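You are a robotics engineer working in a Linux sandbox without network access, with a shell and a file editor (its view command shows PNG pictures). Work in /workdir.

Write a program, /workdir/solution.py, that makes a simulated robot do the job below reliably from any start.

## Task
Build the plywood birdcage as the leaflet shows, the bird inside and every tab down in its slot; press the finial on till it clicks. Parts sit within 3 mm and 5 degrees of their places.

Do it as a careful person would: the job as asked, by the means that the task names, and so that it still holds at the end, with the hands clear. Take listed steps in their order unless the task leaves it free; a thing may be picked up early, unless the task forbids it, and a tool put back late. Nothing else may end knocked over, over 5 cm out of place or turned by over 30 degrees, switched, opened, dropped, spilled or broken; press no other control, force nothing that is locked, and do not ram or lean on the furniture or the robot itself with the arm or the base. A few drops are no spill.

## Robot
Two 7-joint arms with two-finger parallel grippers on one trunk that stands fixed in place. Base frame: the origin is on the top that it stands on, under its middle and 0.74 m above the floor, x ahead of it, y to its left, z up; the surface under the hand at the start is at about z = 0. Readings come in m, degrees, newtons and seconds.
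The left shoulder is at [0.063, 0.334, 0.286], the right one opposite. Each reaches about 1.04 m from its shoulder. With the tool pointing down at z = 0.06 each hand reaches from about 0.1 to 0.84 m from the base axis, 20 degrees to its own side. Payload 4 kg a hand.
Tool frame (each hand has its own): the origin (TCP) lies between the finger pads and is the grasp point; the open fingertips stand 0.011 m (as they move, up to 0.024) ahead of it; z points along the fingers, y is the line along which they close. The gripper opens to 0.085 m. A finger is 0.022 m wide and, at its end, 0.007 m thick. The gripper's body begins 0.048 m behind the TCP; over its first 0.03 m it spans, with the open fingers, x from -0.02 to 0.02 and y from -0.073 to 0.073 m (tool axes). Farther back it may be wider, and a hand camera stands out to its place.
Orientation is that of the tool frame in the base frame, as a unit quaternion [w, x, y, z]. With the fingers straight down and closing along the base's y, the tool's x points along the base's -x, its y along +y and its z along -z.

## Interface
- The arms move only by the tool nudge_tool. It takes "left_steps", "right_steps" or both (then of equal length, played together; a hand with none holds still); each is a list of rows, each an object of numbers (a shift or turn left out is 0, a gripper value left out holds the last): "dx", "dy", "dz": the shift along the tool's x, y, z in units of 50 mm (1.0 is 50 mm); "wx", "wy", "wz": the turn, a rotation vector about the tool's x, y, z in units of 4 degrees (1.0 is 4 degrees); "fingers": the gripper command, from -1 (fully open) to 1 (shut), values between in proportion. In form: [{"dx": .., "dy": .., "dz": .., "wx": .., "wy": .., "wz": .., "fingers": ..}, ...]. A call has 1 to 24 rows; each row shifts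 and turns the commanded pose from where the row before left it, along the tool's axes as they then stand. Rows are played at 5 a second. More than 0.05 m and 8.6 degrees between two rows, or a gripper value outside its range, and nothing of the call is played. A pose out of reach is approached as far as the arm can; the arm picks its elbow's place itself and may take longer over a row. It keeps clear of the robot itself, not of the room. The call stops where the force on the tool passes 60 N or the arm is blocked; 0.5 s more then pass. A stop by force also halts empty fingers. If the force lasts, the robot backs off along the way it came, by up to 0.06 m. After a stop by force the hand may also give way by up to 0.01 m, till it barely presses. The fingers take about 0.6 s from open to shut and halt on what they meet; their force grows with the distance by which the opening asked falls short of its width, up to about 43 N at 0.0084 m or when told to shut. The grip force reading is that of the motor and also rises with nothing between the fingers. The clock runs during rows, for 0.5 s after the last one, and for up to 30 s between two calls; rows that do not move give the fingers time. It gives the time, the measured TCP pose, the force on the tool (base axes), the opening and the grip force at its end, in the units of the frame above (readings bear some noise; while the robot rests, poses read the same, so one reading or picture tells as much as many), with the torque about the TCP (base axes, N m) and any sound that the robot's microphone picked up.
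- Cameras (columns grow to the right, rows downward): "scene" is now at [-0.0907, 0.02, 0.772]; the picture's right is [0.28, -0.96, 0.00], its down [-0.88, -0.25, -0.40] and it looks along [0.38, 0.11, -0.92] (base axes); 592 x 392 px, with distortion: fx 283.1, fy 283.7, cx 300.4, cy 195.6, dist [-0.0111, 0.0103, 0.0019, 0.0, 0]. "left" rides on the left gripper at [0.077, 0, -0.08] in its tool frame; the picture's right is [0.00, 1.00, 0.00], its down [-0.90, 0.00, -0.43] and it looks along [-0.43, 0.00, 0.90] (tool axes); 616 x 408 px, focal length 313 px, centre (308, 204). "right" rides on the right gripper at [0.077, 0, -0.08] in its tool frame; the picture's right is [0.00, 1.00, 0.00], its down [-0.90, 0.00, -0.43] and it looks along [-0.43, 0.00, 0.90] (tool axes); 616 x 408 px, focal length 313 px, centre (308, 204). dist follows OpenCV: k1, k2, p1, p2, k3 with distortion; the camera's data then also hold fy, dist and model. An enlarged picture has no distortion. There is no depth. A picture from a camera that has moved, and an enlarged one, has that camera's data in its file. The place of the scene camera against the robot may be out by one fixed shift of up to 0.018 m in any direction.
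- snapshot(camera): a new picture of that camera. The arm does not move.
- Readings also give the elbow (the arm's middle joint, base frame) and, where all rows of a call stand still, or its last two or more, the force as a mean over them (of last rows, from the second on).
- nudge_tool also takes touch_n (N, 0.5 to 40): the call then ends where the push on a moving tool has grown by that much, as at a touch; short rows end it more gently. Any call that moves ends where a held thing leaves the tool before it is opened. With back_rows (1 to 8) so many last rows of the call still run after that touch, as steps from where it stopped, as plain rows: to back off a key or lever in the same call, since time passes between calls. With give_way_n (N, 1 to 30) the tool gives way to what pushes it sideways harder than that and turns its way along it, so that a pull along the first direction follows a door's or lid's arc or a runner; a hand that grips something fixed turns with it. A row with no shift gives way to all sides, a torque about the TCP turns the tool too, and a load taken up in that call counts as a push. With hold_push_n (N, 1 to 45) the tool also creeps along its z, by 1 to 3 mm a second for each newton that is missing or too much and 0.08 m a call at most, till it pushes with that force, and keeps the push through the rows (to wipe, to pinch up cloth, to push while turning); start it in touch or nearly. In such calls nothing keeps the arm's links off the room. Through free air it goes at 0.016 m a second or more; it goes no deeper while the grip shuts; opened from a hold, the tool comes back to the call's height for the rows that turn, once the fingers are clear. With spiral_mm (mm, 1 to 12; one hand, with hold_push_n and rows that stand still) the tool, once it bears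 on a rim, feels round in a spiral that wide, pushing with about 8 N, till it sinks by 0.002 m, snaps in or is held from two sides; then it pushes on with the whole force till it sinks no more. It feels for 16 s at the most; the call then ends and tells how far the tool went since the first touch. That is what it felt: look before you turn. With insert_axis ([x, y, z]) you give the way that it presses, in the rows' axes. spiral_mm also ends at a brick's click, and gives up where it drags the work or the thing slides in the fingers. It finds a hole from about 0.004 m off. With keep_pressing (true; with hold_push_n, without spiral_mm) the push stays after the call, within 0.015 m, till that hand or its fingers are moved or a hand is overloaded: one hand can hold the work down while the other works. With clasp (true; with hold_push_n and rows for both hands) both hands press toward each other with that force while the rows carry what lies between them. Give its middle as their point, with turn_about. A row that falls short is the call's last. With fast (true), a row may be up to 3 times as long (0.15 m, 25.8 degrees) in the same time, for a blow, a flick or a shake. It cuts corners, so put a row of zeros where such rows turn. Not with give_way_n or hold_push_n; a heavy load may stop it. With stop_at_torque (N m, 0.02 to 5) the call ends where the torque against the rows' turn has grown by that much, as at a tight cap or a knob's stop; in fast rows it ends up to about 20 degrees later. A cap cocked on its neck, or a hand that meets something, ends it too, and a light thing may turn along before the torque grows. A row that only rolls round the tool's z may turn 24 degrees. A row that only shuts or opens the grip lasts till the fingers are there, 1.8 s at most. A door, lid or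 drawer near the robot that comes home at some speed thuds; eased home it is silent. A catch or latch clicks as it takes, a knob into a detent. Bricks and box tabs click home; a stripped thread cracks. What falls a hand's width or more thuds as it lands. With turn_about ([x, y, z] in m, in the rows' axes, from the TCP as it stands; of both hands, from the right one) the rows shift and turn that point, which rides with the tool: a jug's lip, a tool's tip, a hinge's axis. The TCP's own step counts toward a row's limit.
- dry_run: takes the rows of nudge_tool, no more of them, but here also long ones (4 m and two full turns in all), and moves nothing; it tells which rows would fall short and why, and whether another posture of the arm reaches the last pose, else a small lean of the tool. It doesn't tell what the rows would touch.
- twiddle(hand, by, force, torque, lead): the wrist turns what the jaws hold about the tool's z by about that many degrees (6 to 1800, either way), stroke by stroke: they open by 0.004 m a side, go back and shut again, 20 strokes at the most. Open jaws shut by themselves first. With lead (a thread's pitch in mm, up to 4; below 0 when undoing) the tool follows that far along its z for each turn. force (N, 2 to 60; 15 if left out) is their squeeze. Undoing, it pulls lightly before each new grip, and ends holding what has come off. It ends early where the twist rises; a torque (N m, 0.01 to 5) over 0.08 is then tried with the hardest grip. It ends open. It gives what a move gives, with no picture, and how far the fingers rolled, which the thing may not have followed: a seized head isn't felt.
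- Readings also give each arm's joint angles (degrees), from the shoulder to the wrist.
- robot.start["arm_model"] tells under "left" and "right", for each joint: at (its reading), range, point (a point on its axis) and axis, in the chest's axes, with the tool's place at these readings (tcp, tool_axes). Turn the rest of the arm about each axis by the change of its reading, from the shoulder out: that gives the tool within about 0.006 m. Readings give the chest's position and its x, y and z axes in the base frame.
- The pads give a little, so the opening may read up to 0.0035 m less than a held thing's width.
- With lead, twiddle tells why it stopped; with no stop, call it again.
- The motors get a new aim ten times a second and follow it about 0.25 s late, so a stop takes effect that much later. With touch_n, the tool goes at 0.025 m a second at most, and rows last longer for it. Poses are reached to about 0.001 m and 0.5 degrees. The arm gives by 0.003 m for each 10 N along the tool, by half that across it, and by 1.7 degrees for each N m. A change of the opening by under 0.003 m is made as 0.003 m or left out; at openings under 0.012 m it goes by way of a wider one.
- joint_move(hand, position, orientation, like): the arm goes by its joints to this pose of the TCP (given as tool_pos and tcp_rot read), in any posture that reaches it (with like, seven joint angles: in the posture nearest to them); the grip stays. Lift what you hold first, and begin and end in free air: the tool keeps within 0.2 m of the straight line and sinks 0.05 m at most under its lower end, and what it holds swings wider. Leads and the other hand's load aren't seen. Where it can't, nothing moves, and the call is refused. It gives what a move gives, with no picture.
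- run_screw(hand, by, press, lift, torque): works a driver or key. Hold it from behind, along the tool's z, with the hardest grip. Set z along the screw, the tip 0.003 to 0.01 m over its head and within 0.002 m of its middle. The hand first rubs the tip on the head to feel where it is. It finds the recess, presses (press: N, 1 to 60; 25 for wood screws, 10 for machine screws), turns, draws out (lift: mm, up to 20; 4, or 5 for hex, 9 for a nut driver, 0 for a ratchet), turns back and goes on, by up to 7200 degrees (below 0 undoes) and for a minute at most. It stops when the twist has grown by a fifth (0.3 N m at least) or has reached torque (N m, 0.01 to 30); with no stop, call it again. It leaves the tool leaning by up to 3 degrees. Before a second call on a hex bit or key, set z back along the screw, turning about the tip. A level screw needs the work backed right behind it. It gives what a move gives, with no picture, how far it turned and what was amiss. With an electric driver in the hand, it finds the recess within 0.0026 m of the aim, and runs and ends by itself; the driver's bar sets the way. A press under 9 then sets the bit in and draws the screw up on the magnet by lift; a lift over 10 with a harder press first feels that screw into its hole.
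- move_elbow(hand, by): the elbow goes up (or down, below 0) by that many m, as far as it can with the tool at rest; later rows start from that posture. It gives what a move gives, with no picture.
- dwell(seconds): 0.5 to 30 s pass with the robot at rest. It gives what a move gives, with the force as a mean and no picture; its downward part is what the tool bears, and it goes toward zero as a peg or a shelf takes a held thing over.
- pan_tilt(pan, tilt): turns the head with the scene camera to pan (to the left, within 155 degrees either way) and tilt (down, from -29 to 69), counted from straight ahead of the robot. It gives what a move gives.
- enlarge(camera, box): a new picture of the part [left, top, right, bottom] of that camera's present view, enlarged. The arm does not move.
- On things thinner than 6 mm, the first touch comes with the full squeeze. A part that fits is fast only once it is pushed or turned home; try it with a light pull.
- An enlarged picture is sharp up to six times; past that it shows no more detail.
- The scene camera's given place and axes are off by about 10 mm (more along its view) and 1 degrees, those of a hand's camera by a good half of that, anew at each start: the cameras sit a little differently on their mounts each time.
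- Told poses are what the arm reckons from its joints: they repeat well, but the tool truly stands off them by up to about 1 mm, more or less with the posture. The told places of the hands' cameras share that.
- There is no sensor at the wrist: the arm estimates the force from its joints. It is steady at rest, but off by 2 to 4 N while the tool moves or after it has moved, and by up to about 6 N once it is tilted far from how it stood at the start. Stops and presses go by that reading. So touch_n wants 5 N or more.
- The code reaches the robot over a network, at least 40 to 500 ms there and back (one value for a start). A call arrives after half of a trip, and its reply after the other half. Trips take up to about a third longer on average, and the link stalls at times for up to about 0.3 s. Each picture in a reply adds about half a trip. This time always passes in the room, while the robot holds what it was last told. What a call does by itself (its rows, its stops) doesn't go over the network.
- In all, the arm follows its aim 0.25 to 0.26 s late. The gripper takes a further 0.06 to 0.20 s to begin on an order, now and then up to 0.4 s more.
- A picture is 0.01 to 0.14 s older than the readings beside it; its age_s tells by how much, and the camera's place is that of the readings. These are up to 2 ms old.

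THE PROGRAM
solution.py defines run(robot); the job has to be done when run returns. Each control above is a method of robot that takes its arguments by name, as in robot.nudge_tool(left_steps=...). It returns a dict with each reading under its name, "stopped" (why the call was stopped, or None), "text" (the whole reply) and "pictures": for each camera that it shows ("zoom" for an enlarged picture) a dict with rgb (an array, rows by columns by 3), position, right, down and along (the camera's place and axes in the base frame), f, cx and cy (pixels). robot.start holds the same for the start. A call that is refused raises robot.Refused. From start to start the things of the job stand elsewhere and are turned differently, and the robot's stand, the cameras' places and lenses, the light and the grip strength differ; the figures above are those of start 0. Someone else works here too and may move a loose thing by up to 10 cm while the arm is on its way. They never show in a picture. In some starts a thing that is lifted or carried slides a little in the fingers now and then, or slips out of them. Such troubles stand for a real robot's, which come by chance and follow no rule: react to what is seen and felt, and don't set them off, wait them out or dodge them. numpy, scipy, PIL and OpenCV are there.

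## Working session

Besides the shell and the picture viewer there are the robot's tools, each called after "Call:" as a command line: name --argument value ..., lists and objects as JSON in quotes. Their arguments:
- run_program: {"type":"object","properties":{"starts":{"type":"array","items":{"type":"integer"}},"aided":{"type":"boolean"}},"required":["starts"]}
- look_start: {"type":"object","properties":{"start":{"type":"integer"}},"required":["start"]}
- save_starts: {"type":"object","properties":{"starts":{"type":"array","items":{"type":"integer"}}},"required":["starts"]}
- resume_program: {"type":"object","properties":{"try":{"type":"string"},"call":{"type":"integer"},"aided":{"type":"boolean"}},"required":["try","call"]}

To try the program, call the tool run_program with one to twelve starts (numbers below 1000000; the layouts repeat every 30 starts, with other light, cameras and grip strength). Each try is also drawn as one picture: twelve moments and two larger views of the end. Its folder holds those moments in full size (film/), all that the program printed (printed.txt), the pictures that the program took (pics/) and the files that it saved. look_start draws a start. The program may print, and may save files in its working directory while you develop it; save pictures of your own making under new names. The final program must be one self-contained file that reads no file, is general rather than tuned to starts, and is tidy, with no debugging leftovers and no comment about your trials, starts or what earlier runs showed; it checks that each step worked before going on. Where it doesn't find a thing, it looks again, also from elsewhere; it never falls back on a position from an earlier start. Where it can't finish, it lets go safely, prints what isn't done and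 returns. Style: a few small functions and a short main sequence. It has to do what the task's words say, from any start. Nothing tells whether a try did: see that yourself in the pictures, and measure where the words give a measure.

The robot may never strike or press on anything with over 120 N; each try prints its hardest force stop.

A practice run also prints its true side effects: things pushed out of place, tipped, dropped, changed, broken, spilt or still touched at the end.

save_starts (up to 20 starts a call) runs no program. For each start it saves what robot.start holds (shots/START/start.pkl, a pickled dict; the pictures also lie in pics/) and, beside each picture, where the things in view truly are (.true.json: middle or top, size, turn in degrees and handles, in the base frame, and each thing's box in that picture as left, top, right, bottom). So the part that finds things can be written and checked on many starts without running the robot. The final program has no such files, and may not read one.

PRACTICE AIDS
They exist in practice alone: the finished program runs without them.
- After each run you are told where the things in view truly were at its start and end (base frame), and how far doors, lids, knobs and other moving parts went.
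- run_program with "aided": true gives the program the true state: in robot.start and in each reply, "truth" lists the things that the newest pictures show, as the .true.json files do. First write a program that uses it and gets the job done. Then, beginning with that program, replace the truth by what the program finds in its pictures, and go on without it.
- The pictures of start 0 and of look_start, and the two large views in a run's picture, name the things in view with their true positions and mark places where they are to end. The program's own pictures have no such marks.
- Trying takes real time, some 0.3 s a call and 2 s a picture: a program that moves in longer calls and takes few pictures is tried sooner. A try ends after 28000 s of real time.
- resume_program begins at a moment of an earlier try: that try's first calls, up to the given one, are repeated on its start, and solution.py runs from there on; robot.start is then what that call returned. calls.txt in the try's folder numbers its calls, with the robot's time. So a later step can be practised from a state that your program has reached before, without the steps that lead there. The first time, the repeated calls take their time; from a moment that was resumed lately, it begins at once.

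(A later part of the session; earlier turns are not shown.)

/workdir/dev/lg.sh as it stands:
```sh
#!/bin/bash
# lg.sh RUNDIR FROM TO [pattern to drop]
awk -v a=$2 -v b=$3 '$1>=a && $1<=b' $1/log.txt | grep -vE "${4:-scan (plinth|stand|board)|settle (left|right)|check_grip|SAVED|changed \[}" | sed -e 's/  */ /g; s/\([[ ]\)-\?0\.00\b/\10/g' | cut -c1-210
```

```bash
cd /workdir; dev/lg.sh runs/032_start13 58 90 | head -40; sed -n 60,84p runs/032_start13/calls.txt | tr '\n' ';'
```

```text
 61 138 best board [0.71 0.70] moved 3.8 [328.82 -0.34 0.22 0 -0.01 -86.10]
 64 142 best board [0.76] moved 0.5 [328.76 -0.01 0.64 0.03 0.01 -86.05]
 64 142 scan bird 0.91 [0 0 0 0 0 0]
 64 142 fit bird 0.87 [0.48 0.06 0.13 0.06 -0.35 -0.04] -> [334.60 24.97 14.79 0.10 -0.34 -86.08]
 65 144 grasp bird
 68 150 = gap 0.0059 inhand [-0.05 0 -0.28 0 0.40 0] J [22, 43, -50, 101, 40, 56, 6] TRUE bird-est [0.10 0.04 -0.58] yaw -86.0 tilt 0 calls 3
 68 150 insert bird
 71 154 best plinth [0.94 0.94] moved 0.6 [299.71 200.46 0.29 0 0 -79.97]
 72 159 ! nudge_tool heard: thud | stopped in row 5 (right hand): the held thing left the tool; the commanded pose is now the measured one [[-0.2, 1.3, 0.1]] []
 72 159 TROUBLE a part slipped out of the right hand
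 72 159 regroup bird
 78 170 best board [0.48 0.47 0.15 0.04] moved 5.4 [324.37 -3.08 0 0 0 -87.90]
 80 174 best stand [0.70 0.70 0.37 0.07] moved 0.9 [285.55 358.98 0 0 0 -89.46]
 82 177 best plinth [0.91 0.90 0.46 0.27] moved 0.3 [299.71 200.46 0 0 0 -79.97]
 82 177 plan bird right 1 seat [0 0 18.00 0 0 0] calls 0
 82 177 pick bird
 86 186 best board [0.66 0.66] moved 5.3 [328.64 0.01 0.47 0 0 -86.13]
 89 191 best board [0.66] moved 0.3 [328.65 -0.03 0.76 -0.02 0.01 -85.93]
 89 191 scan bird 0.06 [0 0 0 -0.75 0 0]
 89 191 fit bird 0.09 [0.08 0.17 -0.01 -0.28 0.12 0.13] -> [334.53 25.37 14.75 -1.05 0.13 -85.80]
 89 191 TROUBLE the bird is not in its place
 89 191 regroup bird
60 137.6 s nudge_tool;61 137.7 s enlarge;62 140.5 s nudge_tool;63 142.1 s nudge_tool;64 142.2 s enlarge;65 143.6 s nudge_tool;66 145.9 s nudge_tool;67 147.9 s nudge_tool;68 149.5 s nudge_tool;69 151.6 s joint_move;70 154.3 s nudge_tool;71 154.4 s enlarge;72 159.3 s nudge_tool;73 160.1 s nudge_tool;74 161.4 s nudge_tool;75 162.9 s nudge_tool;76 165.0 s joint_move;77 170.4 s nudge_tool;78 170.5 s enlarge;79 173.5 s joint_move;80 173.6 s enlarge;81 176.7 s joint_move;82 176.8 s enlarge;83 180.4 s joint_move;84 181.3 s nudge_tool;
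```

```bash
cd /workdir; for x in "6 258 275" "16 322 337" "8 262 273" ; do set -- $x; echo "== $1"; dev/lg.sh runs/032_start$1 $2 $3 | grep -v "best board\|scan "; sed -n $(($2+6)),$3p runs/032_start$1/calls.txt | tr '\n' ';'; echo; done; echo == 24;  dev/lg.sh runs/032_start24 128 134;  dev/lg.sh runs/032_start24 262 300 | grep -v "best \|scan "; echo == 16; dev/lg.sh runs/032_start16 218 225;  echo == 9; dev/lg.sh runs/032_start9 208 215
```

```text
== 6
260 460 best finial [0.93 0.87 0.66 0.61] moved 2.0 [422.02 117.65 9.96 -180.00 84.00 -160.00]
260 460 best finial [0.75] moved 1.2 [421.60 116.49 9.96 180.00 84.00 -155.77]
263 464 best finial [0.68] moved 0.6 [422.07 116.92 9.97 180.00 83.97 -155.66]
265 466 grasp finial
268 471 = gap 0.0172 inhand [0.13 0 -0.19 0 0.11 0] J [37, 58, -28, 63, 23, 69, -39] TRUE finial-est [-0.52 0.22 0.69] yaw 75.0 tilt 102 calls 3
268 471 insert finial
274 494 ! nudge_tool heard: thud | stopped in row 6 (right hand): the held thing left the tool; the commanded pose is now the measured one [[1.9, 0.7, -2.8]] []
274 494 TROUBLE a part slipped out of the right hand
274 494 regroup finial
264 465.1 s nudge_tool;265 465.8 s nudge_tool;266 468.0 s nudge_tool;267 469.1 s nudge_tool;268 470.9 s nudge_tool;269 476.4 s nudge_tool;270 477.4 s nudge_tool;271 484.4 s joint_move;272 489.8 s nudge_tool;273 491.5 s nudge_tool;274 493.5 s nudge_tool;275 494.3 s nudge_tool;
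== 16
322 644 best finial [0.81 0.52 0.41 0.39] moved 24.9 [336.97 8.69 27.96 180.00 84.00 62.86]
322 644 best finial [0.25] moved 0.0 [336.97 8.69 27.96 180.00 84.00 62.86]
323 644 best finial [0.94 0.66 0.50 0.45] moved 24.1 [472.85 -21.50 9.96 -180.00 84.00 -36.67]
323 644 best finial [0.66] moved 0.6 [473.46 -21.41 9.97 -180.00 83.99 -34.94]
323 644 lay_elsewhere finial
323 644 plan finial left 0 seat [-12.62 90.00 23.96 180.00 84.00 180.00] calls 0
323 644 pick finial
326 652 best finial [0.99 0.93 0.77 0.76] moved 0.5 [473.10 -21.12 9.96 180.00 84.00 -38.75]
326 652 best finial [0.93] moved 1.4 [473.53 -19.81 9.95 -180.00 84.04 -34.44]
329 656 best finial [0.75] moved 1.0 [474.46 -19.53 9.97 -180.00 83.97 -33.17]
330 657 grasp finial
333 663 = gap 0.0172 inhand [-0.29 0 0.93 0 -0.10 0] J [19, 52, -38, 84, 36, 56, -34] TRUE finial-est [-0.43 0.53 0.08] yaw 94.0 tilt 102 calls 3
333 663 set_down finial 0.032
336 675 ! nudge_tool heard: thud | stopped in row 7 (left hand): the held thing left the tool; the commanded pose is now the measured one [[0.4, -1.6, 2.0]] []
336 675 TROUBLE a part slipped out of the left hand
336 675 TROUBLE a part slipped out of the left hand
336 675 regroup finial
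328 655.7 s nudge_tool;329 656.0 s enlarge;330 657.1 s nudge_tool;331 659.4 s nudge_tool;332 660.7 s nudge_tool;333 662.6 s nudge_tool;334 668.2 s nudge_tool;335 669.5 s nudge_tool;336 675.1 s nudge_tool;337 676.0 s nudge_tool;
== 8
263 506 best finial [0.97 0.77 0.56 0.55] moved 1.4 [515.08 -234.52 9.96 -180.00 84.00 -173.75]
263 506 best finial [0.97] moved 1.3 [515.96 -235.41 9.98 179.99 83.95 -168.27]
263 506 lay_elsewhere finial
263 506 plan finial right 1 seat [-12.62 90.00 23.96 180.00 84.00 180.00] calls 0
263 506 pick finial
267 515 best finial [0.87 0.84 0.75 0.67] moved 6.9 [514.14 -228.76 9.96 180.00 84.00 -171.67]
267 515 best finial [0.52] moved 2.0 [512.34 -227.80 9.97 -180.00 83.99 -176.42]
270 519 best finial [0.53] moved 3.4 [513.88 -230.82 9.96 180.00 83.99 -169.26]
271 520 grasp finial
272 522 TROUBLE the right hand was stopped (stopped in row 6 (right hand): the force on the tool changed by as much as was asked; the commanded pose now lies on the row's line, as far along as the tool got)
272 522 TROUBLE the right hand was stopped (stopped in row 6 (right hand): the force on the tool changed by as much as was asked; the commanded pose now lies on the row's line, as far along as the tool got)
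272 522 TROUBLE the right hand was stopped (stopped in row 6 (right hand): the force on the tool changed by as much as was asked; the commanded pose now lies on the row's line, as far along as the tool got)
272 522 regroup finial
268 517.4 s nudge_tool;269 519.1 s nudge_tool;270 519.2 s enlarge;271 520.3 s nudge_tool;272 522.5 s nudge_tool;273 523.3 s nudge_tool;
== 24
128 237 best stand [0.96] moved 0.8 [318.13 176.41 0.91 -0.06 0 -93.82]
128 237 scan side 0.88 [0 0 0 0 0 0]
128 237 fit side 0.97 [-0.01 -0.17 0.06 -0.11 -0.01 -0.06] -> [347.91 174.44 18.94 -0.17 -0.02 -93.87]
129 239 grasp side
132 244 = gap 0.0048 inhand [0.04 0 -0.24 0 -0.01 0] J [44, 49, -34, 69, 27, 70, 8] TRUE side-est [-0.15 -2.04 -41.24] yaw -94.0 tilt 0 calls 3
132 244 insert side
133 244 ! nudge_tool stopped in row 1 (right hand): the held thing left the tool; the commanded pose is now the measured one [[0.0, 2.5, 1.1]] []
133 244 TROUBLE a part slipped out of the right hand
133 244 regroup side
263 480 fit spiked arch 0.69 [0.40 0.41 -0.07 0.09 -0.22 -0.12] -> [354.59 2.20 146.05 0.02 0.04 22.14]
263 480 measure_hanging inhand [0.73 0.29 3.76 -0.09 -0.20 0.12] J [18, 35, -46, 92, 27, 66, 131] TRUE spiked arch-est [1.39 0.80 0.95] yaw 22.0 tilt 1 calls 5
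269 486 settle (0, 0)[-0.22 0.37 0.04 0.02 0.05 -0.18] calls 5
270 487 settle (0, 0)[0.27 -0.26 -0.06 0.02 0.05 -0.18] calls 1
271 488 lower 7 [0.83 0.05 8.44 0.02 0.05 -0.18] [-0.2, 0.1, 4.3] TRUE spiked arch-est [1.70 0.07 1.15] yaw 22.0 tilt 1 calls 1
272 490 lower 12 [0.61 -0.50 7.54 0.02 0.05 -0.18] [-0.6, 0.9, 2.1] TRUE spiked arch-est [1.70 -0.33 2.05] yaw 22.0 tilt 1 calls 1
275 499 lower 7 [0.55 42.72 3.15 0.21 -0.22 0.27] [0.3, 0.5, 2.1] TRUE spiked arch-est [2.17 0.79 2.43] yaw 23.0 tilt 1 calls 1
278 501 fit spiked arch 0.64 [-0.04 0.08 0.03 0.07 0.08 0.01] -> [354.49 2.07 147.82 -0.02 0.69 22.15]
278 501 measure_hanging inhand [1.09 0.32 1.40 -0.16 0.42 0.11] J [18, 35, -47, 92, 27, 66, 131] TRUE spiked arch-est [2.23 0.80 -0.82] yaw 22.0 tilt 1 calls 5
282 504 settle (0, 0)[-0.24 -0.07 -0.40 -0.04 0 -0.06] calls 3
283 506 settle (0, 0)[0.44 -0.24 1.10 -0.04 0 -0.06] calls 1
284 507 lower 7 [0.04 -0.21 10.14 -0.01 0.12 -0.06] [0.3, 1.3, 3.4] TRUE spiked arch-est [1.92 0.62 -0.42] yaw 22.0 tilt 0 calls 1
285 508 lower 12 [0.34 0.05 9.80 -0.04 0 -0.17] [0.2, 0.8, 2.7] TRUE spiked arch-est [2.80 0.28 -0.09] yaw 22.0 tilt 1 calls 1
288 518 lower 7 [-0.24 42.11 1.80 -0.04 0 0.42] [-0.4, 1.3, 3.0] TRUE spiked arch-est [3.23 0.56 2.91] yaw 23.0 tilt 0 calls 1
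291 520 fit spiked arch 0.67 [-0.60 0.13 0.16 0.10 0.48 -0.04] -> [354.11 2.04 145.97 0.26 1.41 22.12]
291 520 measure_hanging inhand [1.23 0.35 -2.33 -0.26 1.99 0.14] J [18, 35, -47, 93, 28, 64, 130] TRUE spiked arch-est [3.25 0.83 -0.96] yaw 22.0 tilt 0 calls 5
293 522 settle (0, 1)[-0.39 0.75 -0.62 0.22 0.02 -0.01] calls 1
294 523 settle (0, 1)[0.38 1.32 1.72 0.25 0.13 -0.13] calls 1
295 525 lower 7 [0.43 0.93 10.88 -0.07 -0.27 -0.02] [-0.7, 0.6, 3.0] TRUE spiked arch-est [3.34 1.13 -1.29] yaw 22.0 tilt 2 calls 1
296 526 lower 12 [0.96 0.72 10.43 0.02 -0.41 -0.02] [-0.6, 1.4, 1.2] TRUE spiked arch-est [3.81 0.18 0.16] yaw 22.0 tilt 1 calls 1
299 535 lower 7 [0.19 42.52 5.61 0.06 -0.18 0.10] [-1.4, 0.3, 2.4] TRUE spiked arch-est [3.17 0.73 -0.02] yaw 22.0 tilt 1 calls 1
== 16
218 454 best board [0.64] moved 1.2 [330.44 -175.13 1.15 -0.03 -0.01 -75.80]
218 454 scan roof frame 0.50 [0 0 0 0 0 0]
218 454 fit roof frame 0.62 [-0.12 0.06 0.05 -0.13 -0.15 0.12] -> [250.51 -195.23 23.25 -0.16 -0.16 -75.67]
221 457 grasp roof frame
224 463 ! nudge_tool stopped in row 6 (left hand): the held thing left the tool; the commanded pose is now the measured one [[2.2, 0.1, -0.1]] []
224 463 TROUBLE a part slipped out of the left hand
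224 463 TROUBLE a part slipped out of the left hand
224 463 regroup roof frame
== 9
208 396 best board [0.79] moved 0.4 [249.55 -183.48 0.83 -0.02 0.01 -83.59]
208 396 scan slotted arch 0.53 [0 0 0 0 0 0]
208 396 fit slotted arch 0.82 [-0.07 0.12 0.03 0.12 -0.59 -0.13] -> [311.78 -176.43 14.84 0.10 -0.58 -83.72]
210 398 grasp slotted arch
213 404 = gap 0.004 inhand [-0.25 0 0.56 0 -0.14 0] J [41, 53, -45, 76, 38, 65, -6] TRUE slotted arch-est [-0.54 0.58 -0.69] yaw -84.0 tilt 0 calls 3
213 404 insert slotted arch
214 406 ! nudge_tool stopped in row 4 (left hand): the held thing left the tool; the commanded pose is now the measured one [[-0.2, 1.2, 0.2]] []
214 406 TROUBLE a part slipped out of the left hand
214 406 regroup slotted arch
```

```bash
cd /workdir; wc -l dev/s1.py dev/s2.py dev/s3.py dev/hook.py; cat dev/s1.py
```

```text
  420 dev/s1.py
  195 dev/s2.py
  646 dev/s3.py
  105 dev/hook.py
 1366 total
"""Builds the plywood birdcage: bird, door, three sides, roof frame, two arches and the finial.

Every part has a small 3-D model.  The cameras find a part by matching the model's edges to a
picture; a hand looks again just before each grip and each insertion, and after letting go.
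Poses are 4x4 matrices in the base frame; lengths are in metres unless marked as millimetres.
"""
from dataclasses import dataclass, field, replace
from functools import cached_property, lru_cache
from itertools import product

import cv2
import numpy as np
from scipy.interpolate import RegularGridInterpolator
from scipy.ndimage import distance_transform_edt, gaussian_filter1d
from scipy.optimize import least_squares
from scipy.spatial import cKDTree
from scipy.spatial.transform import Rotation

MM, DEG = 1e-3, np.pi / 180
inv, norm = np.linalg.inv, np.linalg.norm


class Trouble(Exception):
    """A step did not work."""


# ---------------------------------------------------------------- poses

def motion(v):
    """The pose for a shift v[:3] and a rotation vector v[3:]; v may be a stack of such."""
    v = np.asarray(v, float)
    T = np.zeros(v.shape[:-1] + (4, 4))
    T[..., :3, :3] = Rotation.from_rotvec(v[..., 3:]).as_matrix()
    T[..., :3, 3], T[..., 3, 3] = v[..., :3], 1
    return T


def amount(T):
    """The shift and rotation vector of a pose."""
    return np.r_[T[:3, 3], Rotation.from_matrix(T[:3, :3]).as_rotvec()]


def shift(x=0.0, y=0.0, z=0.0):
    return motion([x, y, z, 0, 0, 0])


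def turn(x=0.0, y=0.0, z=0.0):
    """A rotation, in degrees."""
    return motion([0, 0, 0, x * DEG, y * DEG, z * DEG])


def spread(x=0.0, y=0.0, z=0.0, rx=0.0, ry=0.0, rz=0.0):
    """Six amounts of motion, given in millimetres and degrees."""
    return np.array([x * MM, y * MM, z * MM, rx * DEG, ry * DEG, rz * DEG])


def apply(T, points):
    return points @ T[:3, :3].T + T[:3, 3]


def unit(v):
    return v / (norm(v, axis=-1, keepdims=True) + 1e-12)


def heading(v):
    return np.arctan2(v[1], v[0]) / DEG


def level(T):
    """The pose on the table under T, with the same heading."""
    return shift(*T[:2, 3]) @ turn(z=heading(T[:, 0]))


DOWN = turn(y=180)      # fingers straight down, closing along y
UPRIGHT = turn(x=90)    # stands a drawing in the xy plane up in the xz plane


# ---------------------------------------------------------------- models of the parts (millimetres)

TABLE, DARK, PALE, PLY = (205, 203, 198), (130, 90, 70), (175, 130, 82), (185, 150, 95)
BURNT, HOLE, TEAL, YELLOW, BLACK = (100, 68, 44), (35, 27, 22), (38, 120, 115), (205, 155, 25), (45, 45, 45)


def box(w, h, x=0.0, y=0.0):
    return np.array([(-w, -h), (w, -h), (w, h), (-w, h)]) / 2 + (x, y)


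def arc(a, b, start, end, n, x=0.0, y=0.0):
    t = np.linspace(start, end, n) * DEG
    return np.c_[x + a * np.cos(t), y + b * np.sin(t)]


def disc(r, x=0.0, y=0.0):
    return arc(r, r, 0, 330, 12, x, y)


def mirrored(*pieces):
    """A whole outline from its right half, which is drawn from the bottom up."""
    half = np.vstack(pieces)
    return np.vstack([half, half[::-1] * (-1, 1)])


def fourfold(*loops):
    return [loop @ turn(z=a)[:2, :2].T for a in (0, 90, 180, 270) for loop in loops]


def plate(outline, holes, low, high, colour, rim, inside=None, frame=np.eye(4)):
    """The faces of a cut sheet, each as (loops, colour). Outlines run anticlockwise."""
    def lift(loop, z):
        return apply(frame, np.c_[loop, np.full(len(loop), z)] * MM)
    loops = [np.asarray(outline, float)] + [hole[::-1] for hole in holes]
    faces = [([lift(loop, high) for loop in loops], colour), ([lift(loop[::-1], low) for loop in loops], colour)]
    for k, loop in enumerate(loops):
        a, b = lift(loop, low), lift(loop, high)
        faces += [([np.array([a[i - 1], a[i], b[i], b[i - 1]])], inside if k and inside else rim)
                  for i in range(len(loop))]
    return faces


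def lathe(profile, colour):
    """The faces of a turned part, from (radius, height) pairs that run from the bottom up."""
    rings = [np.c_[arc(r, r, 0, 345, 24), np.full(24, z)] * MM for r, z in profile]
    faces = [([rings[0][::-1]], colour), ([rings[-1]], colour)]
    return faces + [([np.array([a[i - 1], a[i], b[i], b[i - 1]])], colour)
                    for a, b in zip(rings, rings[1:]) for i in range(24)]


class Shape:
    """Faces to draw, and points along their edges to look for in a picture."""

    def __init__(self, faces, spacing=2 * MM):
        self.loops = [loops for loops, _ in faces]
        self.colour = np.array([colour for _, colour in faces], float)
        self.corner = np.array([loops[0][0] for loops in self.loops])
        self.normal = unit(np.array([np.cross(loops[0], np.roll(loops[0], -1, 0)).sum(0) * 1e6
                                     for loops in self.loops]))
        edges = {}
        for face, loops in enumerate(self.loops):
            for loop in loops:
                for a, b in zip(loop, np.roll(loop, -1, 0)):
                    edges.setdefault(frozenset(map(tuple, np.round([a, b], 6))), [a, b]).append(face)
        rows = []
        for a, b, *sides in edges.values():
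            n = int(norm(b - a) / spacing) + 1
            rows += [[*(a + (b - a) * (i + 0.5) / n), *unit(b - a), sides[0], sides[-1]] for i in range(n)]
        rows = np.array(rows)
        self.point, self.along, self.sides = rows[:, :3], rows[:, 3:6], rows[:, 6:].astype(int)
        self.low, self.high = self.point.min(0), self.point.max(0)
        self.tree = cKDTree(self.point)


def wall_shape(colour, lower_windows):
    outline = mirrored([(20.5, -13), (22, -11.5), (22, 0), (39, 0), (39, 90), (27, 90), (27, 95.8),
                        (25.8, 97), (14.2, 97), (13, 95.8), (13, 90)])
    holes = [np.vstack([[(x - 5, 62), (x + 5, 62)], arc(5, 5, 0, 180, 5, x, 79)]) for x in range(-28, 29, 14)]
    holes += [box(10, 48, x, 32) for x in lower_windows]
    return Shape(plate(outline, holes, -2, 2, colour, BURNT, frame=UPRIGHT))


def arch_shape(colour, under, crown):
    foot = [(35.5, 0), (35.5, -3.8), (36.7, -5), (46.3, -5), (47.5, -3.8), (47.5, 0)]
    outline = mirrored(under, arc(33, 28, 80, 0, 11), foot, arc(50, 48, 0, 82, 14), crown)
    holes = [disc(2.25, side * x, z) for side in (-1, 1) for x, z in ((19.4, 33.8), (31.7, 24.7), (39.4, 11.9))]
    return Shape(plate(outline, holes, -2, 2, colour, BURNT, frame=UPRIGHT))


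@lru_cache
def gripper_shape(gap):
    """A generous outline of the two fingers; it hides whatever lies behind them."""
    g, tip = gap / 2 / MM, fingertip(gap) / MM
    pad = [(g, tip - 38), (g + 7.5, tip - 38), (g + 7.5, tip), (g, tip)]
    link = [(g + 1, -50), (72, -50), (g + 32, tip - 52), (g + 15, tip - 30), (g + 13, tip - 5), (g + 1, tip - 5)]
    frames = [turn(z=a) @ UPRIGHT for a in (90, -90)]
    return Shape([face for frame in frames for outline, half in ((pad, 11.5), (link, 10))
                  for face in plate(outline, [], -half, half, BLACK, BLACK, frame=frame)], spacing=1)


def fingertip(gap):
    """How far the fingertips stand ahead of the TCP at this opening."""
    return -0.0329 + np.sqrt(0.0571 ** 2 - (gap / 2 - 0.0051) ** 2)


BIRD_OUTLINE = [(-1, 34.5), (5, 35), (10, 37.3), (13, 40.5), (14, 44), (14, 47.7), (17, 51.4), (22.7, 53.3), (17, 55.3),
                (14.5, 58.7), (10.5, 60), (6.5, 58.8), (4, 56), (3.2, 53.3), (-3, 53.3), (-9.5, 51.5), (-25, 56),
                (-22, 48), (-14.5, 41.5), (-11, 37.8), (-6, 35.2)]
FINIAL_PROFILE = [(6.8, 0), (8.8, 2), (8.8, 11.6), (5, 14.5), (3.8, 16.6), (6.3, 19.6), (6.2, 22.6), (2.2, 27.2), (0.5, 27.8)]
SHAPES = {
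    "plinth": Shape(plate(box(116, 116), fourfold(box(45, 4.6, 0, 42)) + [disc(3.5)], 0, 18, DARK, BURNT, HOLE)
                    + plate(box(110, 110), [], 1, 4, HOLE, HOLE)),
    "stand": Shape(plate(box(100, 230), [], 0, 18, PALE, PALE), 3 * MM),
    "board": Shape(plate(box(130, 285), [], 0, 14, PALE, PALE), 3 * MM),
    "door": wall_shape(TEAL, (-28, 28)),
    "side": wall_shape(PLY, range(-28, 29, 14)),
    "roof frame": Shape(plate(box(108, 108), [box(52, 52)] + fourfold(box(15.2, 5, -20, 42), box(15.2, 5, 20, 42),
                                                                      box(4.6, 13, 0, 41.5)), 0, 6, DARK, BURNT, HOLE)),
    "slotted arch": arch_shape(TEAL, [(1, 28)], [(3.5, 47.9), (2.3, 46), (2.3, 38)]),
    "spiked arch": arch_shape(PLY, [(2.3, 38), (2.3, 30), (3.6, 27.8)], [(2, 48), (2, 56), (1, 57)]),
    "bird": Shape(plate(BIRD_OUTLINE, [], -3, 3, YELLOW, BURNT, frame=UPRIGHT)
                  + lathe([(3, -9), (3, -0.1), (6, 0), (6, 20), (2.9, 26), (2.9, 34)], PLY)),
    "finial": Shape(lathe(FINIAL_PROFILE, YELLOW), 1 * MM),
}


class Thing:
    """A part as the program believes it to be: a shape, and its place on whatever carries it."""

    def __init__(self, name, base=None, local=np.eye(4), shape=None):
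        self.name, self.base, self.local, self.shape = name, base, local, shape or SHAPES[name]

    @property
    def pose(self):
        return self.base.pose @ self.local if self.base else self.local

    @pose.setter
    def pose(self, T):
        self.local = inv(self.base.pose) @ T if self.base else T

    def put(self, base, pose):
        self.base = base
        self.pose = pose

    @property
    def root(self):
        return self.base.root if self.base else self

    def extent(self, margin):
        """The corners of a box around it."""
        return apply(self.pose, np.array(list(product(*zip(self.shape.low - margin, self.shape.high + margin)))))

    def rides_on(self, other):
        return self is other or (self.base is not None and self.base.rides_on(other))


# ---------------------------------------------------------------- seeing

class Picture:
    """One picture without distortion, and the pose of the camera that took it."""

    def __init__(self, data):
        self.rgb = data["rgb"].astype(np.float32)
        self.grey = np.median(self.rgb, (0, 1))
        self.f, self.centre = data["f"], np.array([data["cx"], data["cy"]])
        self.pose = camera_pose(data)

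    def pixels(self, seen):
        """Pixels of points that are given in the camera's frame."""
        return self.centre + self.f * seen[..., :2] / np.maximum(seen[..., 2:], 1e-3)

    def on_plane(self, pixels, z):
        """Where the rays through these pixels meet the level z."""
        rays = np.c_[(pixels - self.centre) / self.f, np.ones(len(pixels))] @ self.pose[:3, :3].T
        return self.pose[:3, 3] + rays * ((z - self.pose[2, 3]) / rays[:, 2:])

    def tint(self, first, second):
        """By how much one colour channel outweighs another, taking the table as grey."""
        rgb = cv2.GaussianBlur(self.rgb, (0, 0), 0.7) / self.grey + 0.03
        return (rgb[..., first] - rgb[..., second]) / (rgb[..., first] + rgb[..., second])

    @cached_property
    def yellow(self):
        """How yellow each pixel is, in light or shade: 0 to 1."""
        return np.clip((self.tint(1, 2) - np.abs(self.tint(0, 1)) - 0.08) / 0.2, 0, 1)

    def showing(self, thing):
        """The image in which to look for a thing. The finial is round and shaded all over: only its outline tells."""
        return self.yellow[..., None] * np.float32(YELLOW) if thing.name == "finial" else self.rgb


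def camera_pose(data):
    T = shift(*data["position"])
    T[:3, :3] = Rotation.from_matrix(np.c_[data["right"], data["down"], data["along"]]).as_matrix()
    return T


def sample(image, pixels, how=cv2.INTER_LINEAR):
    """Values of an image at an (m, n, 2) array of pixels."""
    return cv2.remap(image, pixels.astype(np.float32), None, how, borderMode=cv2.BORDER_REPLICATE)


def render(pic, things):
    """Flat colour, inverse depth and face number of each pixel, as the picture should show them."""
    h, w = pic.rgb.shape[:2]
    near, number = np.zeros((h, w), np.float32), np.zeros((h, w), np.float32)
    colours, firsts = [TABLE], []
    u, v = (np.arange(w) - pic.centre[0]) / pic.f, (np.arange(h) - pic.centre[1]) / pic.f
    for thing in things:
        shape, T = thing.shape, inv(pic.pose) @ thing.pose
        normal = shape.normal @ T[:3, :3].T
        offset = (normal * apply(T, shape.corner)).sum(1)
        firsts.append(len(colours))
        colours += list(shape.colour * (0.62 + 0.38 * np.clip(shape.normal @ thing.pose[2, :3], -0.3, 1))[:, None])
        for face in np.flatnonzero(offset < -1e-5):
            loops = [pic.pixels(apply(T, loop)).clip(-3e4, 3e4) for loop in shape.loops[face]]
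            x0, y0 = np.maximum(loops[0].min(0), 0).astype(int)
            x1, y1 = np.minimum(loops[0].max(0) + 2, (w, h)).astype(int)
            if x1 > x0 and y1 > y0:
                mask = np.zeros((y1 - y0, x1 - x0), np.uint8)
                cv2.fillPoly(mask, [np.round((loop - (x0, y0)) * 16).astype(np.int32) for loop in loops], 1, shift=4)
                a, b, c = normal[face] / offset[face]
                depths = apply(T, shape.loops[face][0])[:, 2]
                here = np.minimum(a * u[x0:x1] + b * v[y0:y1, None] + c, 1 / max(depths.min(), 1e-3))
                front = (mask > 0) & (here > near[y0:y1, x0:x1])
                near[y0:y1, x0:x1][front] = here[front]
                number[y0:y1, x0:x1][front] = firsts[-1] + face
    return np.array(colours, np.float32)[number.astype(int)], near, number, firsts


def visible_edges(pic, things, wanted, gap=2.0):
    """Edge points of the wanted things that should show: base frame points, directions along the
    edge, and the step in colour between `gap` pixels on one side and on the other."""
    colour, near, number, firsts = render(pic, things)
    if wanted[0].name == "finial":
        colour = (np.searchsorted(firsts, number, "right") == things.index(wanted[0]) + 1)[..., None] * np.float32(YELLOW)
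    colour = cv2.GaussianBlur(colour, (0, 0), gap / 3)
    found = [np.zeros((0, 9))]
    for thing in wanted:
        shape, T = thing.shape, inv(pic.pose) @ thing.pose
        seen, normals = apply(T, shape.point), shape.normal[shape.sides] @ T[:3, :3].T
        facing = ((normals * seen[:, None]).sum(2) < 0).sum(1)
        crease = (normals[:, 0] * normals[:, 1]).sum(1) < 0.7
        at, across = edge_pixels(pic, seen, shape.along @ T[:3, :3].T)
        keep = ((facing == 1) | (facing == 2) & crease) & (seen[:, 2] > 0.02)
        if not keep.any():
            continue
        keep &= (at > 5).all(1) & (at < np.array(pic.rgb.shape[1::-1]) - 6).all(1)
        sides = np.array([-1, 1])[:, None, None] * across
        own = sample(number, at + 1.5 * sides, cv2.INTER_NEAREST)[..., None] == shape.sides + firsts[things.index(thing)]
        free = sample(near, at + 1.5 * sides, cv2.INTER_NEAREST) * (seen[:, 2] - 3 * MM) < 1
        step = np.diff(sample(colour, at + gap * sides), axis=0)[0]
        keep &= (own.any(2) | free).all(0) & (norm(step, axis=1) > 25)
        found.append(np.c_[apply(thing.pose, shape.point), shape.along @ thing.pose[:3, :3].T, step][keep])
    return np.split(np.vstack(found), 3, axis=1)


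def edge_pixels(pic, seen, along):
    """Pixels of edge points given in the camera's frame, and the direction across the edge there."""
    at = pic.pixels(seen)
    tangent = unit(pic.pixels(seen + 1e-4 * along) - at)
    return at, np.c_[-tangent[:, 1], tangent[:, 0]]


def leverage(pic, T, points, across):
    """Pixels that edge points move across their edge for each of the six motions of their frame T (seen from the camera)."""
    seen = apply(T, points)
    pull = np.c_[across, -(across * seen[:, :2]).sum(1) / seen[:, 2]] * pic.f / seen[:, 2:] @ T[:3, :3]
    return np.c_[pull, np.cross(points, pull)]


def scan(pic, things, thing, span, tolerance, frame=None, wanted=None):
    """Tries a grid of motions of the thing, up to `span` in `frame`, and moves it to the one that
    suits the picture best. Returns how well that suits, at most 1."""
    frame = thing.pose if frame is None else frame
    T, gap = inv(pic.pose) @ frame, max(1.5, tolerance * pic.f / (inv(pic.pose) @ thing.pose)[2, 3])
    points, along, step = visible_edges(pic, things, wanted or [t for t in things if t.rides_on(thing)], gap)
    seen = apply(inv(pic.pose), points)
    across = edge_pixels(pic, seen, along @ pic.pose[:3, :3])[1]
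    sweep = np.abs(leverage(pic, T, apply(inv(T), seen), across)) @ span
    telling = np.flatnonzero(sweep > 0.25 * sweep.max(initial=4 * gap))
    if len(telling) < 5:
        return 0.0
    chosen = np.random.default_rng(0).permutation(telling)[:250]
    seen, step, across = seen[chosen], step[chosen], np.c_[across[chosen], 0 * chosen] * gap * seen[chosen, 2:] / pic.f
    probes = apply(inv(T), np.vstack([seen - across, seen + across]))
    pitch = np.repeat([tolerance, tolerance / np.percentile(norm(probes, axis=1), 80)], 3)
    axes = [np.linspace(-s, s, 2 * int(np.ceil(s / p)) + 1) for s, p in zip(span, pitch)]
    grid = np.stack(np.meshgrid(*axes), -1).reshape(-1, 6)
    image, size = cv2.GaussianBlur(pic.showing(thing), (0, 0), gap / 3), norm(step, axis=1)
    probes, scores = np.c_[probes, np.ones(len(probes))].T.astype(np.float32), []
    for part in np.array_split(grid, len(grid) // 2000 + 1):
        moved = ((T @ motion(part))[:, :3].astype(np.float32) @ probes).transpose(0, 2, 1)
        a, b = np.split(sample(image, pic.pixels(moved)), 2, axis=1)
        match = np.einsum("hnc,nc->hn", b - a, (step / size[:, None] ** 2).astype(np.float32))
        scores.append(np.clip(match / 0.6, -0.5, 1) @ np.minimum(size, 80) / np.minimum(size, 80).sum())
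    scores = np.concatenate(scores)
    best = (scores - 0.08 * norm(grid / np.maximum(span, 1e-9), axis=1)).argmax()
    thing.pose = frame @ motion(grid[best]) @ inv(frame) @ thing.pose
    return scores[best]


def find_edges(image, at, across, step, reach):
    """Offsets, along `across`, of the image's edges that match the expected colour steps; NaN for none."""
    s = np.arange(-reach - 3, reach + 3.1, 0.5)
    line = at[:, None] + across[:, None] * s[:, None]
    beside = np.c_[across[:, 1], -across[:, 0]][:, None]
    profile = np.einsum("nsc,nc->ns", sum(sample(image, line + k * beside) for k in (-1.5, 0, 1.5)) / 3, unit(step))
    slope = 2 * gaussian_filter1d(profile, 2.0, axis=1, order=1, mode="nearest")
    peak = (slope[:, 1:-1] >= slope[:, :-2]) & (slope[:, 1:-1] > slope[:, 2:]) & (np.abs(s[1:-1]) <= reach)
    merit = peak * np.minimum(slope[:, 1:-1], 0.3 * norm(step, axis=1)[:, None]) * (1 - 0.4 * (s[1:-1] / reach) ** 2)
    i, rows = merit.argmax(1) + 1, np.arange(len(at))
    a, b, c = slope[rows, i - 1], slope[rows, i], slope[rows, i + 1]
    offset = s[i] + 0.25 * (a - c) / np.minimum(a - 2 * b + c, -1e-6)
    return np.where(merit.max(1) > np.maximum(1.5, 0.035 * norm(step, axis=1)), offset, np.nan)


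def fit(pic, things, thing, slack, reach=2 * MM, frame=None, wanted=None):
    """Moves the thing so that its edges lie on the picture's. `slack` is how far it may be expected
    to move in `frame`, `reach` how far off an edge may be. Returns the share of edges that were found."""
    frame = thing.pose if frame is None else frame
    wanted = wanted or [t for t in things if t.rides_on(thing)]
    held, x = inv(frame) @ thing.pose, np.zeros(6)
    widest = max(3.0, reach * pic.f / (inv(pic.pose) @ thing.pose)[2, 3])
    for k, radius in enumerate(np.geomspace(widest, 2.5, 6)):
        if k % 2 == 0:
            points, along, step = visible_edges(pic, things, wanted)
            if len(points) < 12:
                return 0.0
            back = inv(frame @ motion(x))
            points, along = apply(back, points), along @ back[:3, :3].T
        T = inv(pic.pose) @ frame @ motion(x)
        at, across = edge_pixels(pic, apply(T, points), along @ T[:3, :3].T)
        offset = find_edges(pic.showing(thing), at, across, step, radius)
        good = np.isfinite(offset)
        J, offset, dx = leverage(pic, T, points, across)[good], offset[good], np.zeros(6)
        prior = 1 / np.maximum(slack, 1e-7) ** 2
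        for scale in np.geomspace(radius, max(0.5, radius / 6), 5):
            weight = 1 / (1 + ((offset - J @ dx) / scale) ** 2)
            dx = np.linalg.solve(J.T * weight @ J + np.diag(prior), J.T * weight @ offset - prior * x)
        x = amount(motion(x) @ motion(dx))
        thing.pose = frame @ motion(x) @ held
    return (np.abs(offset - J @ dx) < 1.2).sum() / len(points)
```

```bash
cd /workdir; cat dev/s2.py
```

```text
# ---------------------------------------------------------------- moving

PARKED = np.array([-50, 0, 0, 100, 0, 80, 0]) * DEG     # joint angles: elbow up, hand out to the side
PARKED_LEVEL = np.array([-50, 0, 0, 135, 0, -45, 0]) * DEG
TRAVEL_HEIGHT = 0.26


def raised(T):
    """The pose above T at which a hand, and whatever it holds, is clear of everything on the table."""
    return shift(z=max(0, TRAVEL_HEIGHT + 0.05 * (1 + T[2, 2]) - T[2, 3])) @ T


def is_level(T):
    return T[..., 2, 2] > -0.5


class Arm:
    """The kinematics of one arm with its elbow up. The wrist is bent down, but up for a level hand."""

    def __init__(self, start, side):
        model, chest = start["arm_model"][side], shift(*start["chest position"])
        chest[:3, :3] = np.transpose(start["chest axes"])
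        self.zero, self.limits = np.radians(model["at"]), np.radians(model["range"])
        self.point, self.axis = apply(chest, np.array(model["point"])), unit(model["axis"] @ chest[:3, :3].T)
        self.tool = chest @ shift(*model["tcp"]) @ motion([0, 0, 0, *Rotation.from_matrix(model["tool_axes"]).inv().as_rotvec()])

    def forward(self, angles):
        """Tool poses and Jacobians for a stack of joint angles."""
        T, lines = np.tile(np.eye(4), (len(angles), 1, 1)), []
        for point, axis, angle in zip(self.point, self.axis, (angles - self.zero).T):
            lines.append((T[:, :3] @ np.r_[point, 1], T[:, :3, :3] @ axis))
            T = T @ shift(*point) @ motion(np.outer(angle, np.r_[0, 0, 0, axis])) @ shift(*-point)
        T = T @ self.tool
        return T, np.stack([np.c_[np.cross(axis, T[:, :3, 3] - point), 0.3 * axis] for point, axis in lines], 2)

    def solve(self, poses):
        """Joint angles for a stack of tool poses, and how far they stay from the joints' limits (below 0: out of reach)."""
        poses, angles = np.array(poses), np.tile([0.5, 0.4, 0, 1.6, 0, 1.1, 0], (len(poses), 1))
        for _ in range(45):
            T, J = self.forward(angles)
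            J[:, :, 2] = 0
            twist = Rotation.from_matrix(poses[:, :3, :3] @ T[:, :3, :3].transpose(0, 2, 1)).as_rotvec()
            error = np.c_[poses[:, :3, 3] - T[:, :3, 3], 0.3 * twist][..., None]
            step = (J.transpose(0, 2, 1) @ np.linalg.solve(J @ J.transpose(0, 2, 1) + 1e-4 * np.eye(6), error))[..., 0]
            angles += step / np.maximum(1, np.abs(step).max(1, keepdims=True) / 0.4)
            angles[:, [3, 5]] = np.maximum(angles[:, [3, 5]], 0.1)
        angles[is_level(poses), 4:] = angles[is_level(poses), 4:] * (1, -1, 1) + (np.pi, 0, np.pi)
        angles = (angles + np.pi) % (2 * np.pi) - np.pi
        margin = np.minimum(angles - self.limits[:, 0], self.limits[:, 1] - angles)
        margin[:, 3] = np.minimum(margin[:, 3], (angles[:, 3] - 15 * DEG) / 2)
        return angles, np.where(norm(error, axis=(1, 2)) < 1 * MM, margin.min(1), -1)


class Hand:
    """One arm with its gripper and camera."""

    def __init__(self, cell, side):
        self.cell, self.side, self.arm = cell, side, Arm(cell.reply, side)
        self.tool = Thing(side + " hand", shape=gripper_shape(0.085))
        self.update()
        self.lens = Picture(cell.reply["pictures"][side])
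        self.mount = inv(self.pose) @ self.lens.pose

    def update(self):
        def reading(name):
            return self.cell.reply[f"{self.side}_{name}"]
        self.pose = shift(*reading("tool_pos"))
        self.pose[:3, :3] = Rotation.from_quat(np.roll(reading("tcp_rot"), -1)).as_matrix()
        self.gap, self.angles = reading("finger_gap"), np.radians(reading("joint angles"))
        self.tool.pose, self.tool.shape = self.pose, gripper_shape(round(self.gap, 3))

    def play(self, rows, **options):
        """Plays rows of nudge_tool. Returns why they were stopped, or None."""
        for i in range(0, len(rows), 24):
            stopped = self.cell.call("nudge_tool", **{self.side + "_steps": rows[i:i + 24]}, **options)["stopped"]
            if stopped and "left the tool" in stopped:
                raise Trouble(f"a part slipped out of the {self.side} hand")
            if stopped:
                return stopped

    def move(self, *poses, step=0.045, **options):
        """Goes through the poses along straight lines. Returns why it was stopped, or None."""
        rows = []
        for here, there in zip((self.pose, *poses), poses):
            v = amount(inv(here) @ there)
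            n = int(max(norm(v[:3]) / step, norm(v[3:]) / (8 * DEG))) + 1
            rows += [np.r_[v[:3] @ motion(v * i / n)[:3, :3] / 0.05, v[3:] / (4 * DEG)] / n for i in range(n)]
        return self.play([dict(zip(("dx", "dy", "dz", "wx", "wy", "wz"), row.tolist())) for row in rows], **options)

    def off(self, pose):
        """How far the hand is from a pose; a turn counts as the way that it moves a point 0.1 m away."""
        return norm(amount(inv(self.pose) @ pose) * np.repeat([1, 0.1], 3))

    def go(self, *poses, within=2 * MM, **options):
        """Moves through free air and corrects the last pose till it is that near."""
        for _ in range(4):
            stopped = self.move(*poses, **options)
            if stopped:
                raise Trouble(f"the {self.side} hand was stopped ({stopped})")
            if self.off(poses[-1]) < within:
                return
            poses = poses[-1:]
        if self.off(poses[-1]) > within + 2 * MM:
            raise Trouble(f"the {self.side} hand fell short")

    def travel(self, goal, lift=True):
        """Rises and crosses the table to a pose, turning the wrist the way that its joints allow."""
        if self.off(goal) < 4 * MM:
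            return
        if is_level(self.pose) != is_level(goal):
            self.park()
            self.swing(PARKED_LEVEL if is_level(goal) else PARKED)
        start, shoulder = raised(self.pose) if lift else self.pose, self.arm.point[1, :2]
        first, last = self.arm.solve([start, goal])[0]
        first += 2 * np.pi * np.round((self.angles - first) / (2 * np.pi))
        s = np.linspace(0, 1, 2 + int(max(np.abs(last - first).max() / (14 * DEG), self.off(goal) / 0.085)))[1:-1, None]
        path = self.arm.forward(first + s * (last - first))[0] if len(s) else []
        nearest = min(0.3, norm(start[:2, 3] - shoulder), norm(goal[:2, 3] - shoulder))
        for T, place in zip([] if is_level(goal) else path, start[:3, 3] + s * (goal - start)[:3, 3]):
            T[:3, 3] = *(shoulder + unit(place[:2] - shoulder) * max(nearest, norm(place[:2] - shoulder))), place[2]
        self.go(start, *path, goal, within=4 * MM)

    def swing(self, angles):
        """Goes by the joints to this posture."""
        T = self.arm.forward(angles[None])[0][0]
        self.cell.call("joint_move", hand=self.side, position=T[:3, 3].tolist(), like=np.degrees(angles).tolist(),
                       orientation=np.roll(Rotation.from_matrix(T[:3, :3]).as_quat(), 1).tolist())

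    def park(self):
        goal = self.arm.forward(np.array([PARKED_LEVEL if is_level(self.pose) else PARKED]))[0][0]
        if self.off(goal) > 0.02:
            self.travel(goal)
        if np.abs(self.angles - PARKED).max() > 15 * DEG:
            self.swing(PARKED)

    def fingers(self, gap):
        self.play([{"fingers": float(np.clip(1 - 2 * gap / 0.085, -1, 1))}])

    def look(self, points=None):
        """A picture from the hand's camera, enlarged so that it just holds these points."""
        return self.cell.picture(self.side, self.lens, self.pose @ self.mount, points)


class Cell:
    """The robot, and the things that it believes to be on the table."""

    def __init__(self, robot):
        self.robot, self.reply = robot, robot.start
        self.hands = [Hand(self, side) for side in ("left", "right")]
        self.things = [hand.tool for hand in self.hands]
        self.lens, self.correction = Picture(self.reply["pictures"]["scene"]), np.eye(4)
        self.working, self.clutter, self.clicked = self.hands[1], None, False

    def call(self, control, **arguments):
        try:
            self.reply = getattr(self.robot, control)(**arguments)
        except self.robot.Refused as refusal:
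            raise Trouble(f"{control} was refused ({refusal})")
        self.clicked |= any(sound in str(self.reply.get("heard")) for sound in ("snap", "click"))
        if control != "enlarge":
            for hand in self.hands:
                hand.update()
        return self.reply

    def use(self, hand):
        """Makes room for this hand."""
        self.working = hand
        for other in self.hands:
            if other is not hand:
                other.park()

    def add(self, name, base=None, local=np.eye(4)):
        self.things.append(Thing(name, base, local))
        return self.things[-1]

    def named(self, name):
        return next(thing for thing in self.things if thing.name == name)

    def picture(self, camera, lens, pose, points):
        size = np.array(lens.rgb.shape[1::-1])
        at = np.array([(0, 0), size]) if points is None else lens.pixels(apply(inv(pose), points)).clip(0, size)
        half = size * np.clip((np.ptp(at, axis=0) / size).max(), 1 / 6, 1) / 2
        middle = np.clip((at.min(0) + at.max(0)) / 2, half, size - half)
        corners = np.r_[middle - half, middle + half].round().astype(int).tolist()
        pic = Picture(self.call("enlarge", camera=camera, box=corners)["pictures"]["zoom"])
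        pic.grey, pic.pose = lens.grey, pose
        return pic

    def overview(self, points):
        """A picture from the scene camera, with both arms out of the way."""
        for hand in self.hands:
            hand.park()
        return self.picture("scene", self.lens, self.correction @ self.lens.pose, points)
```

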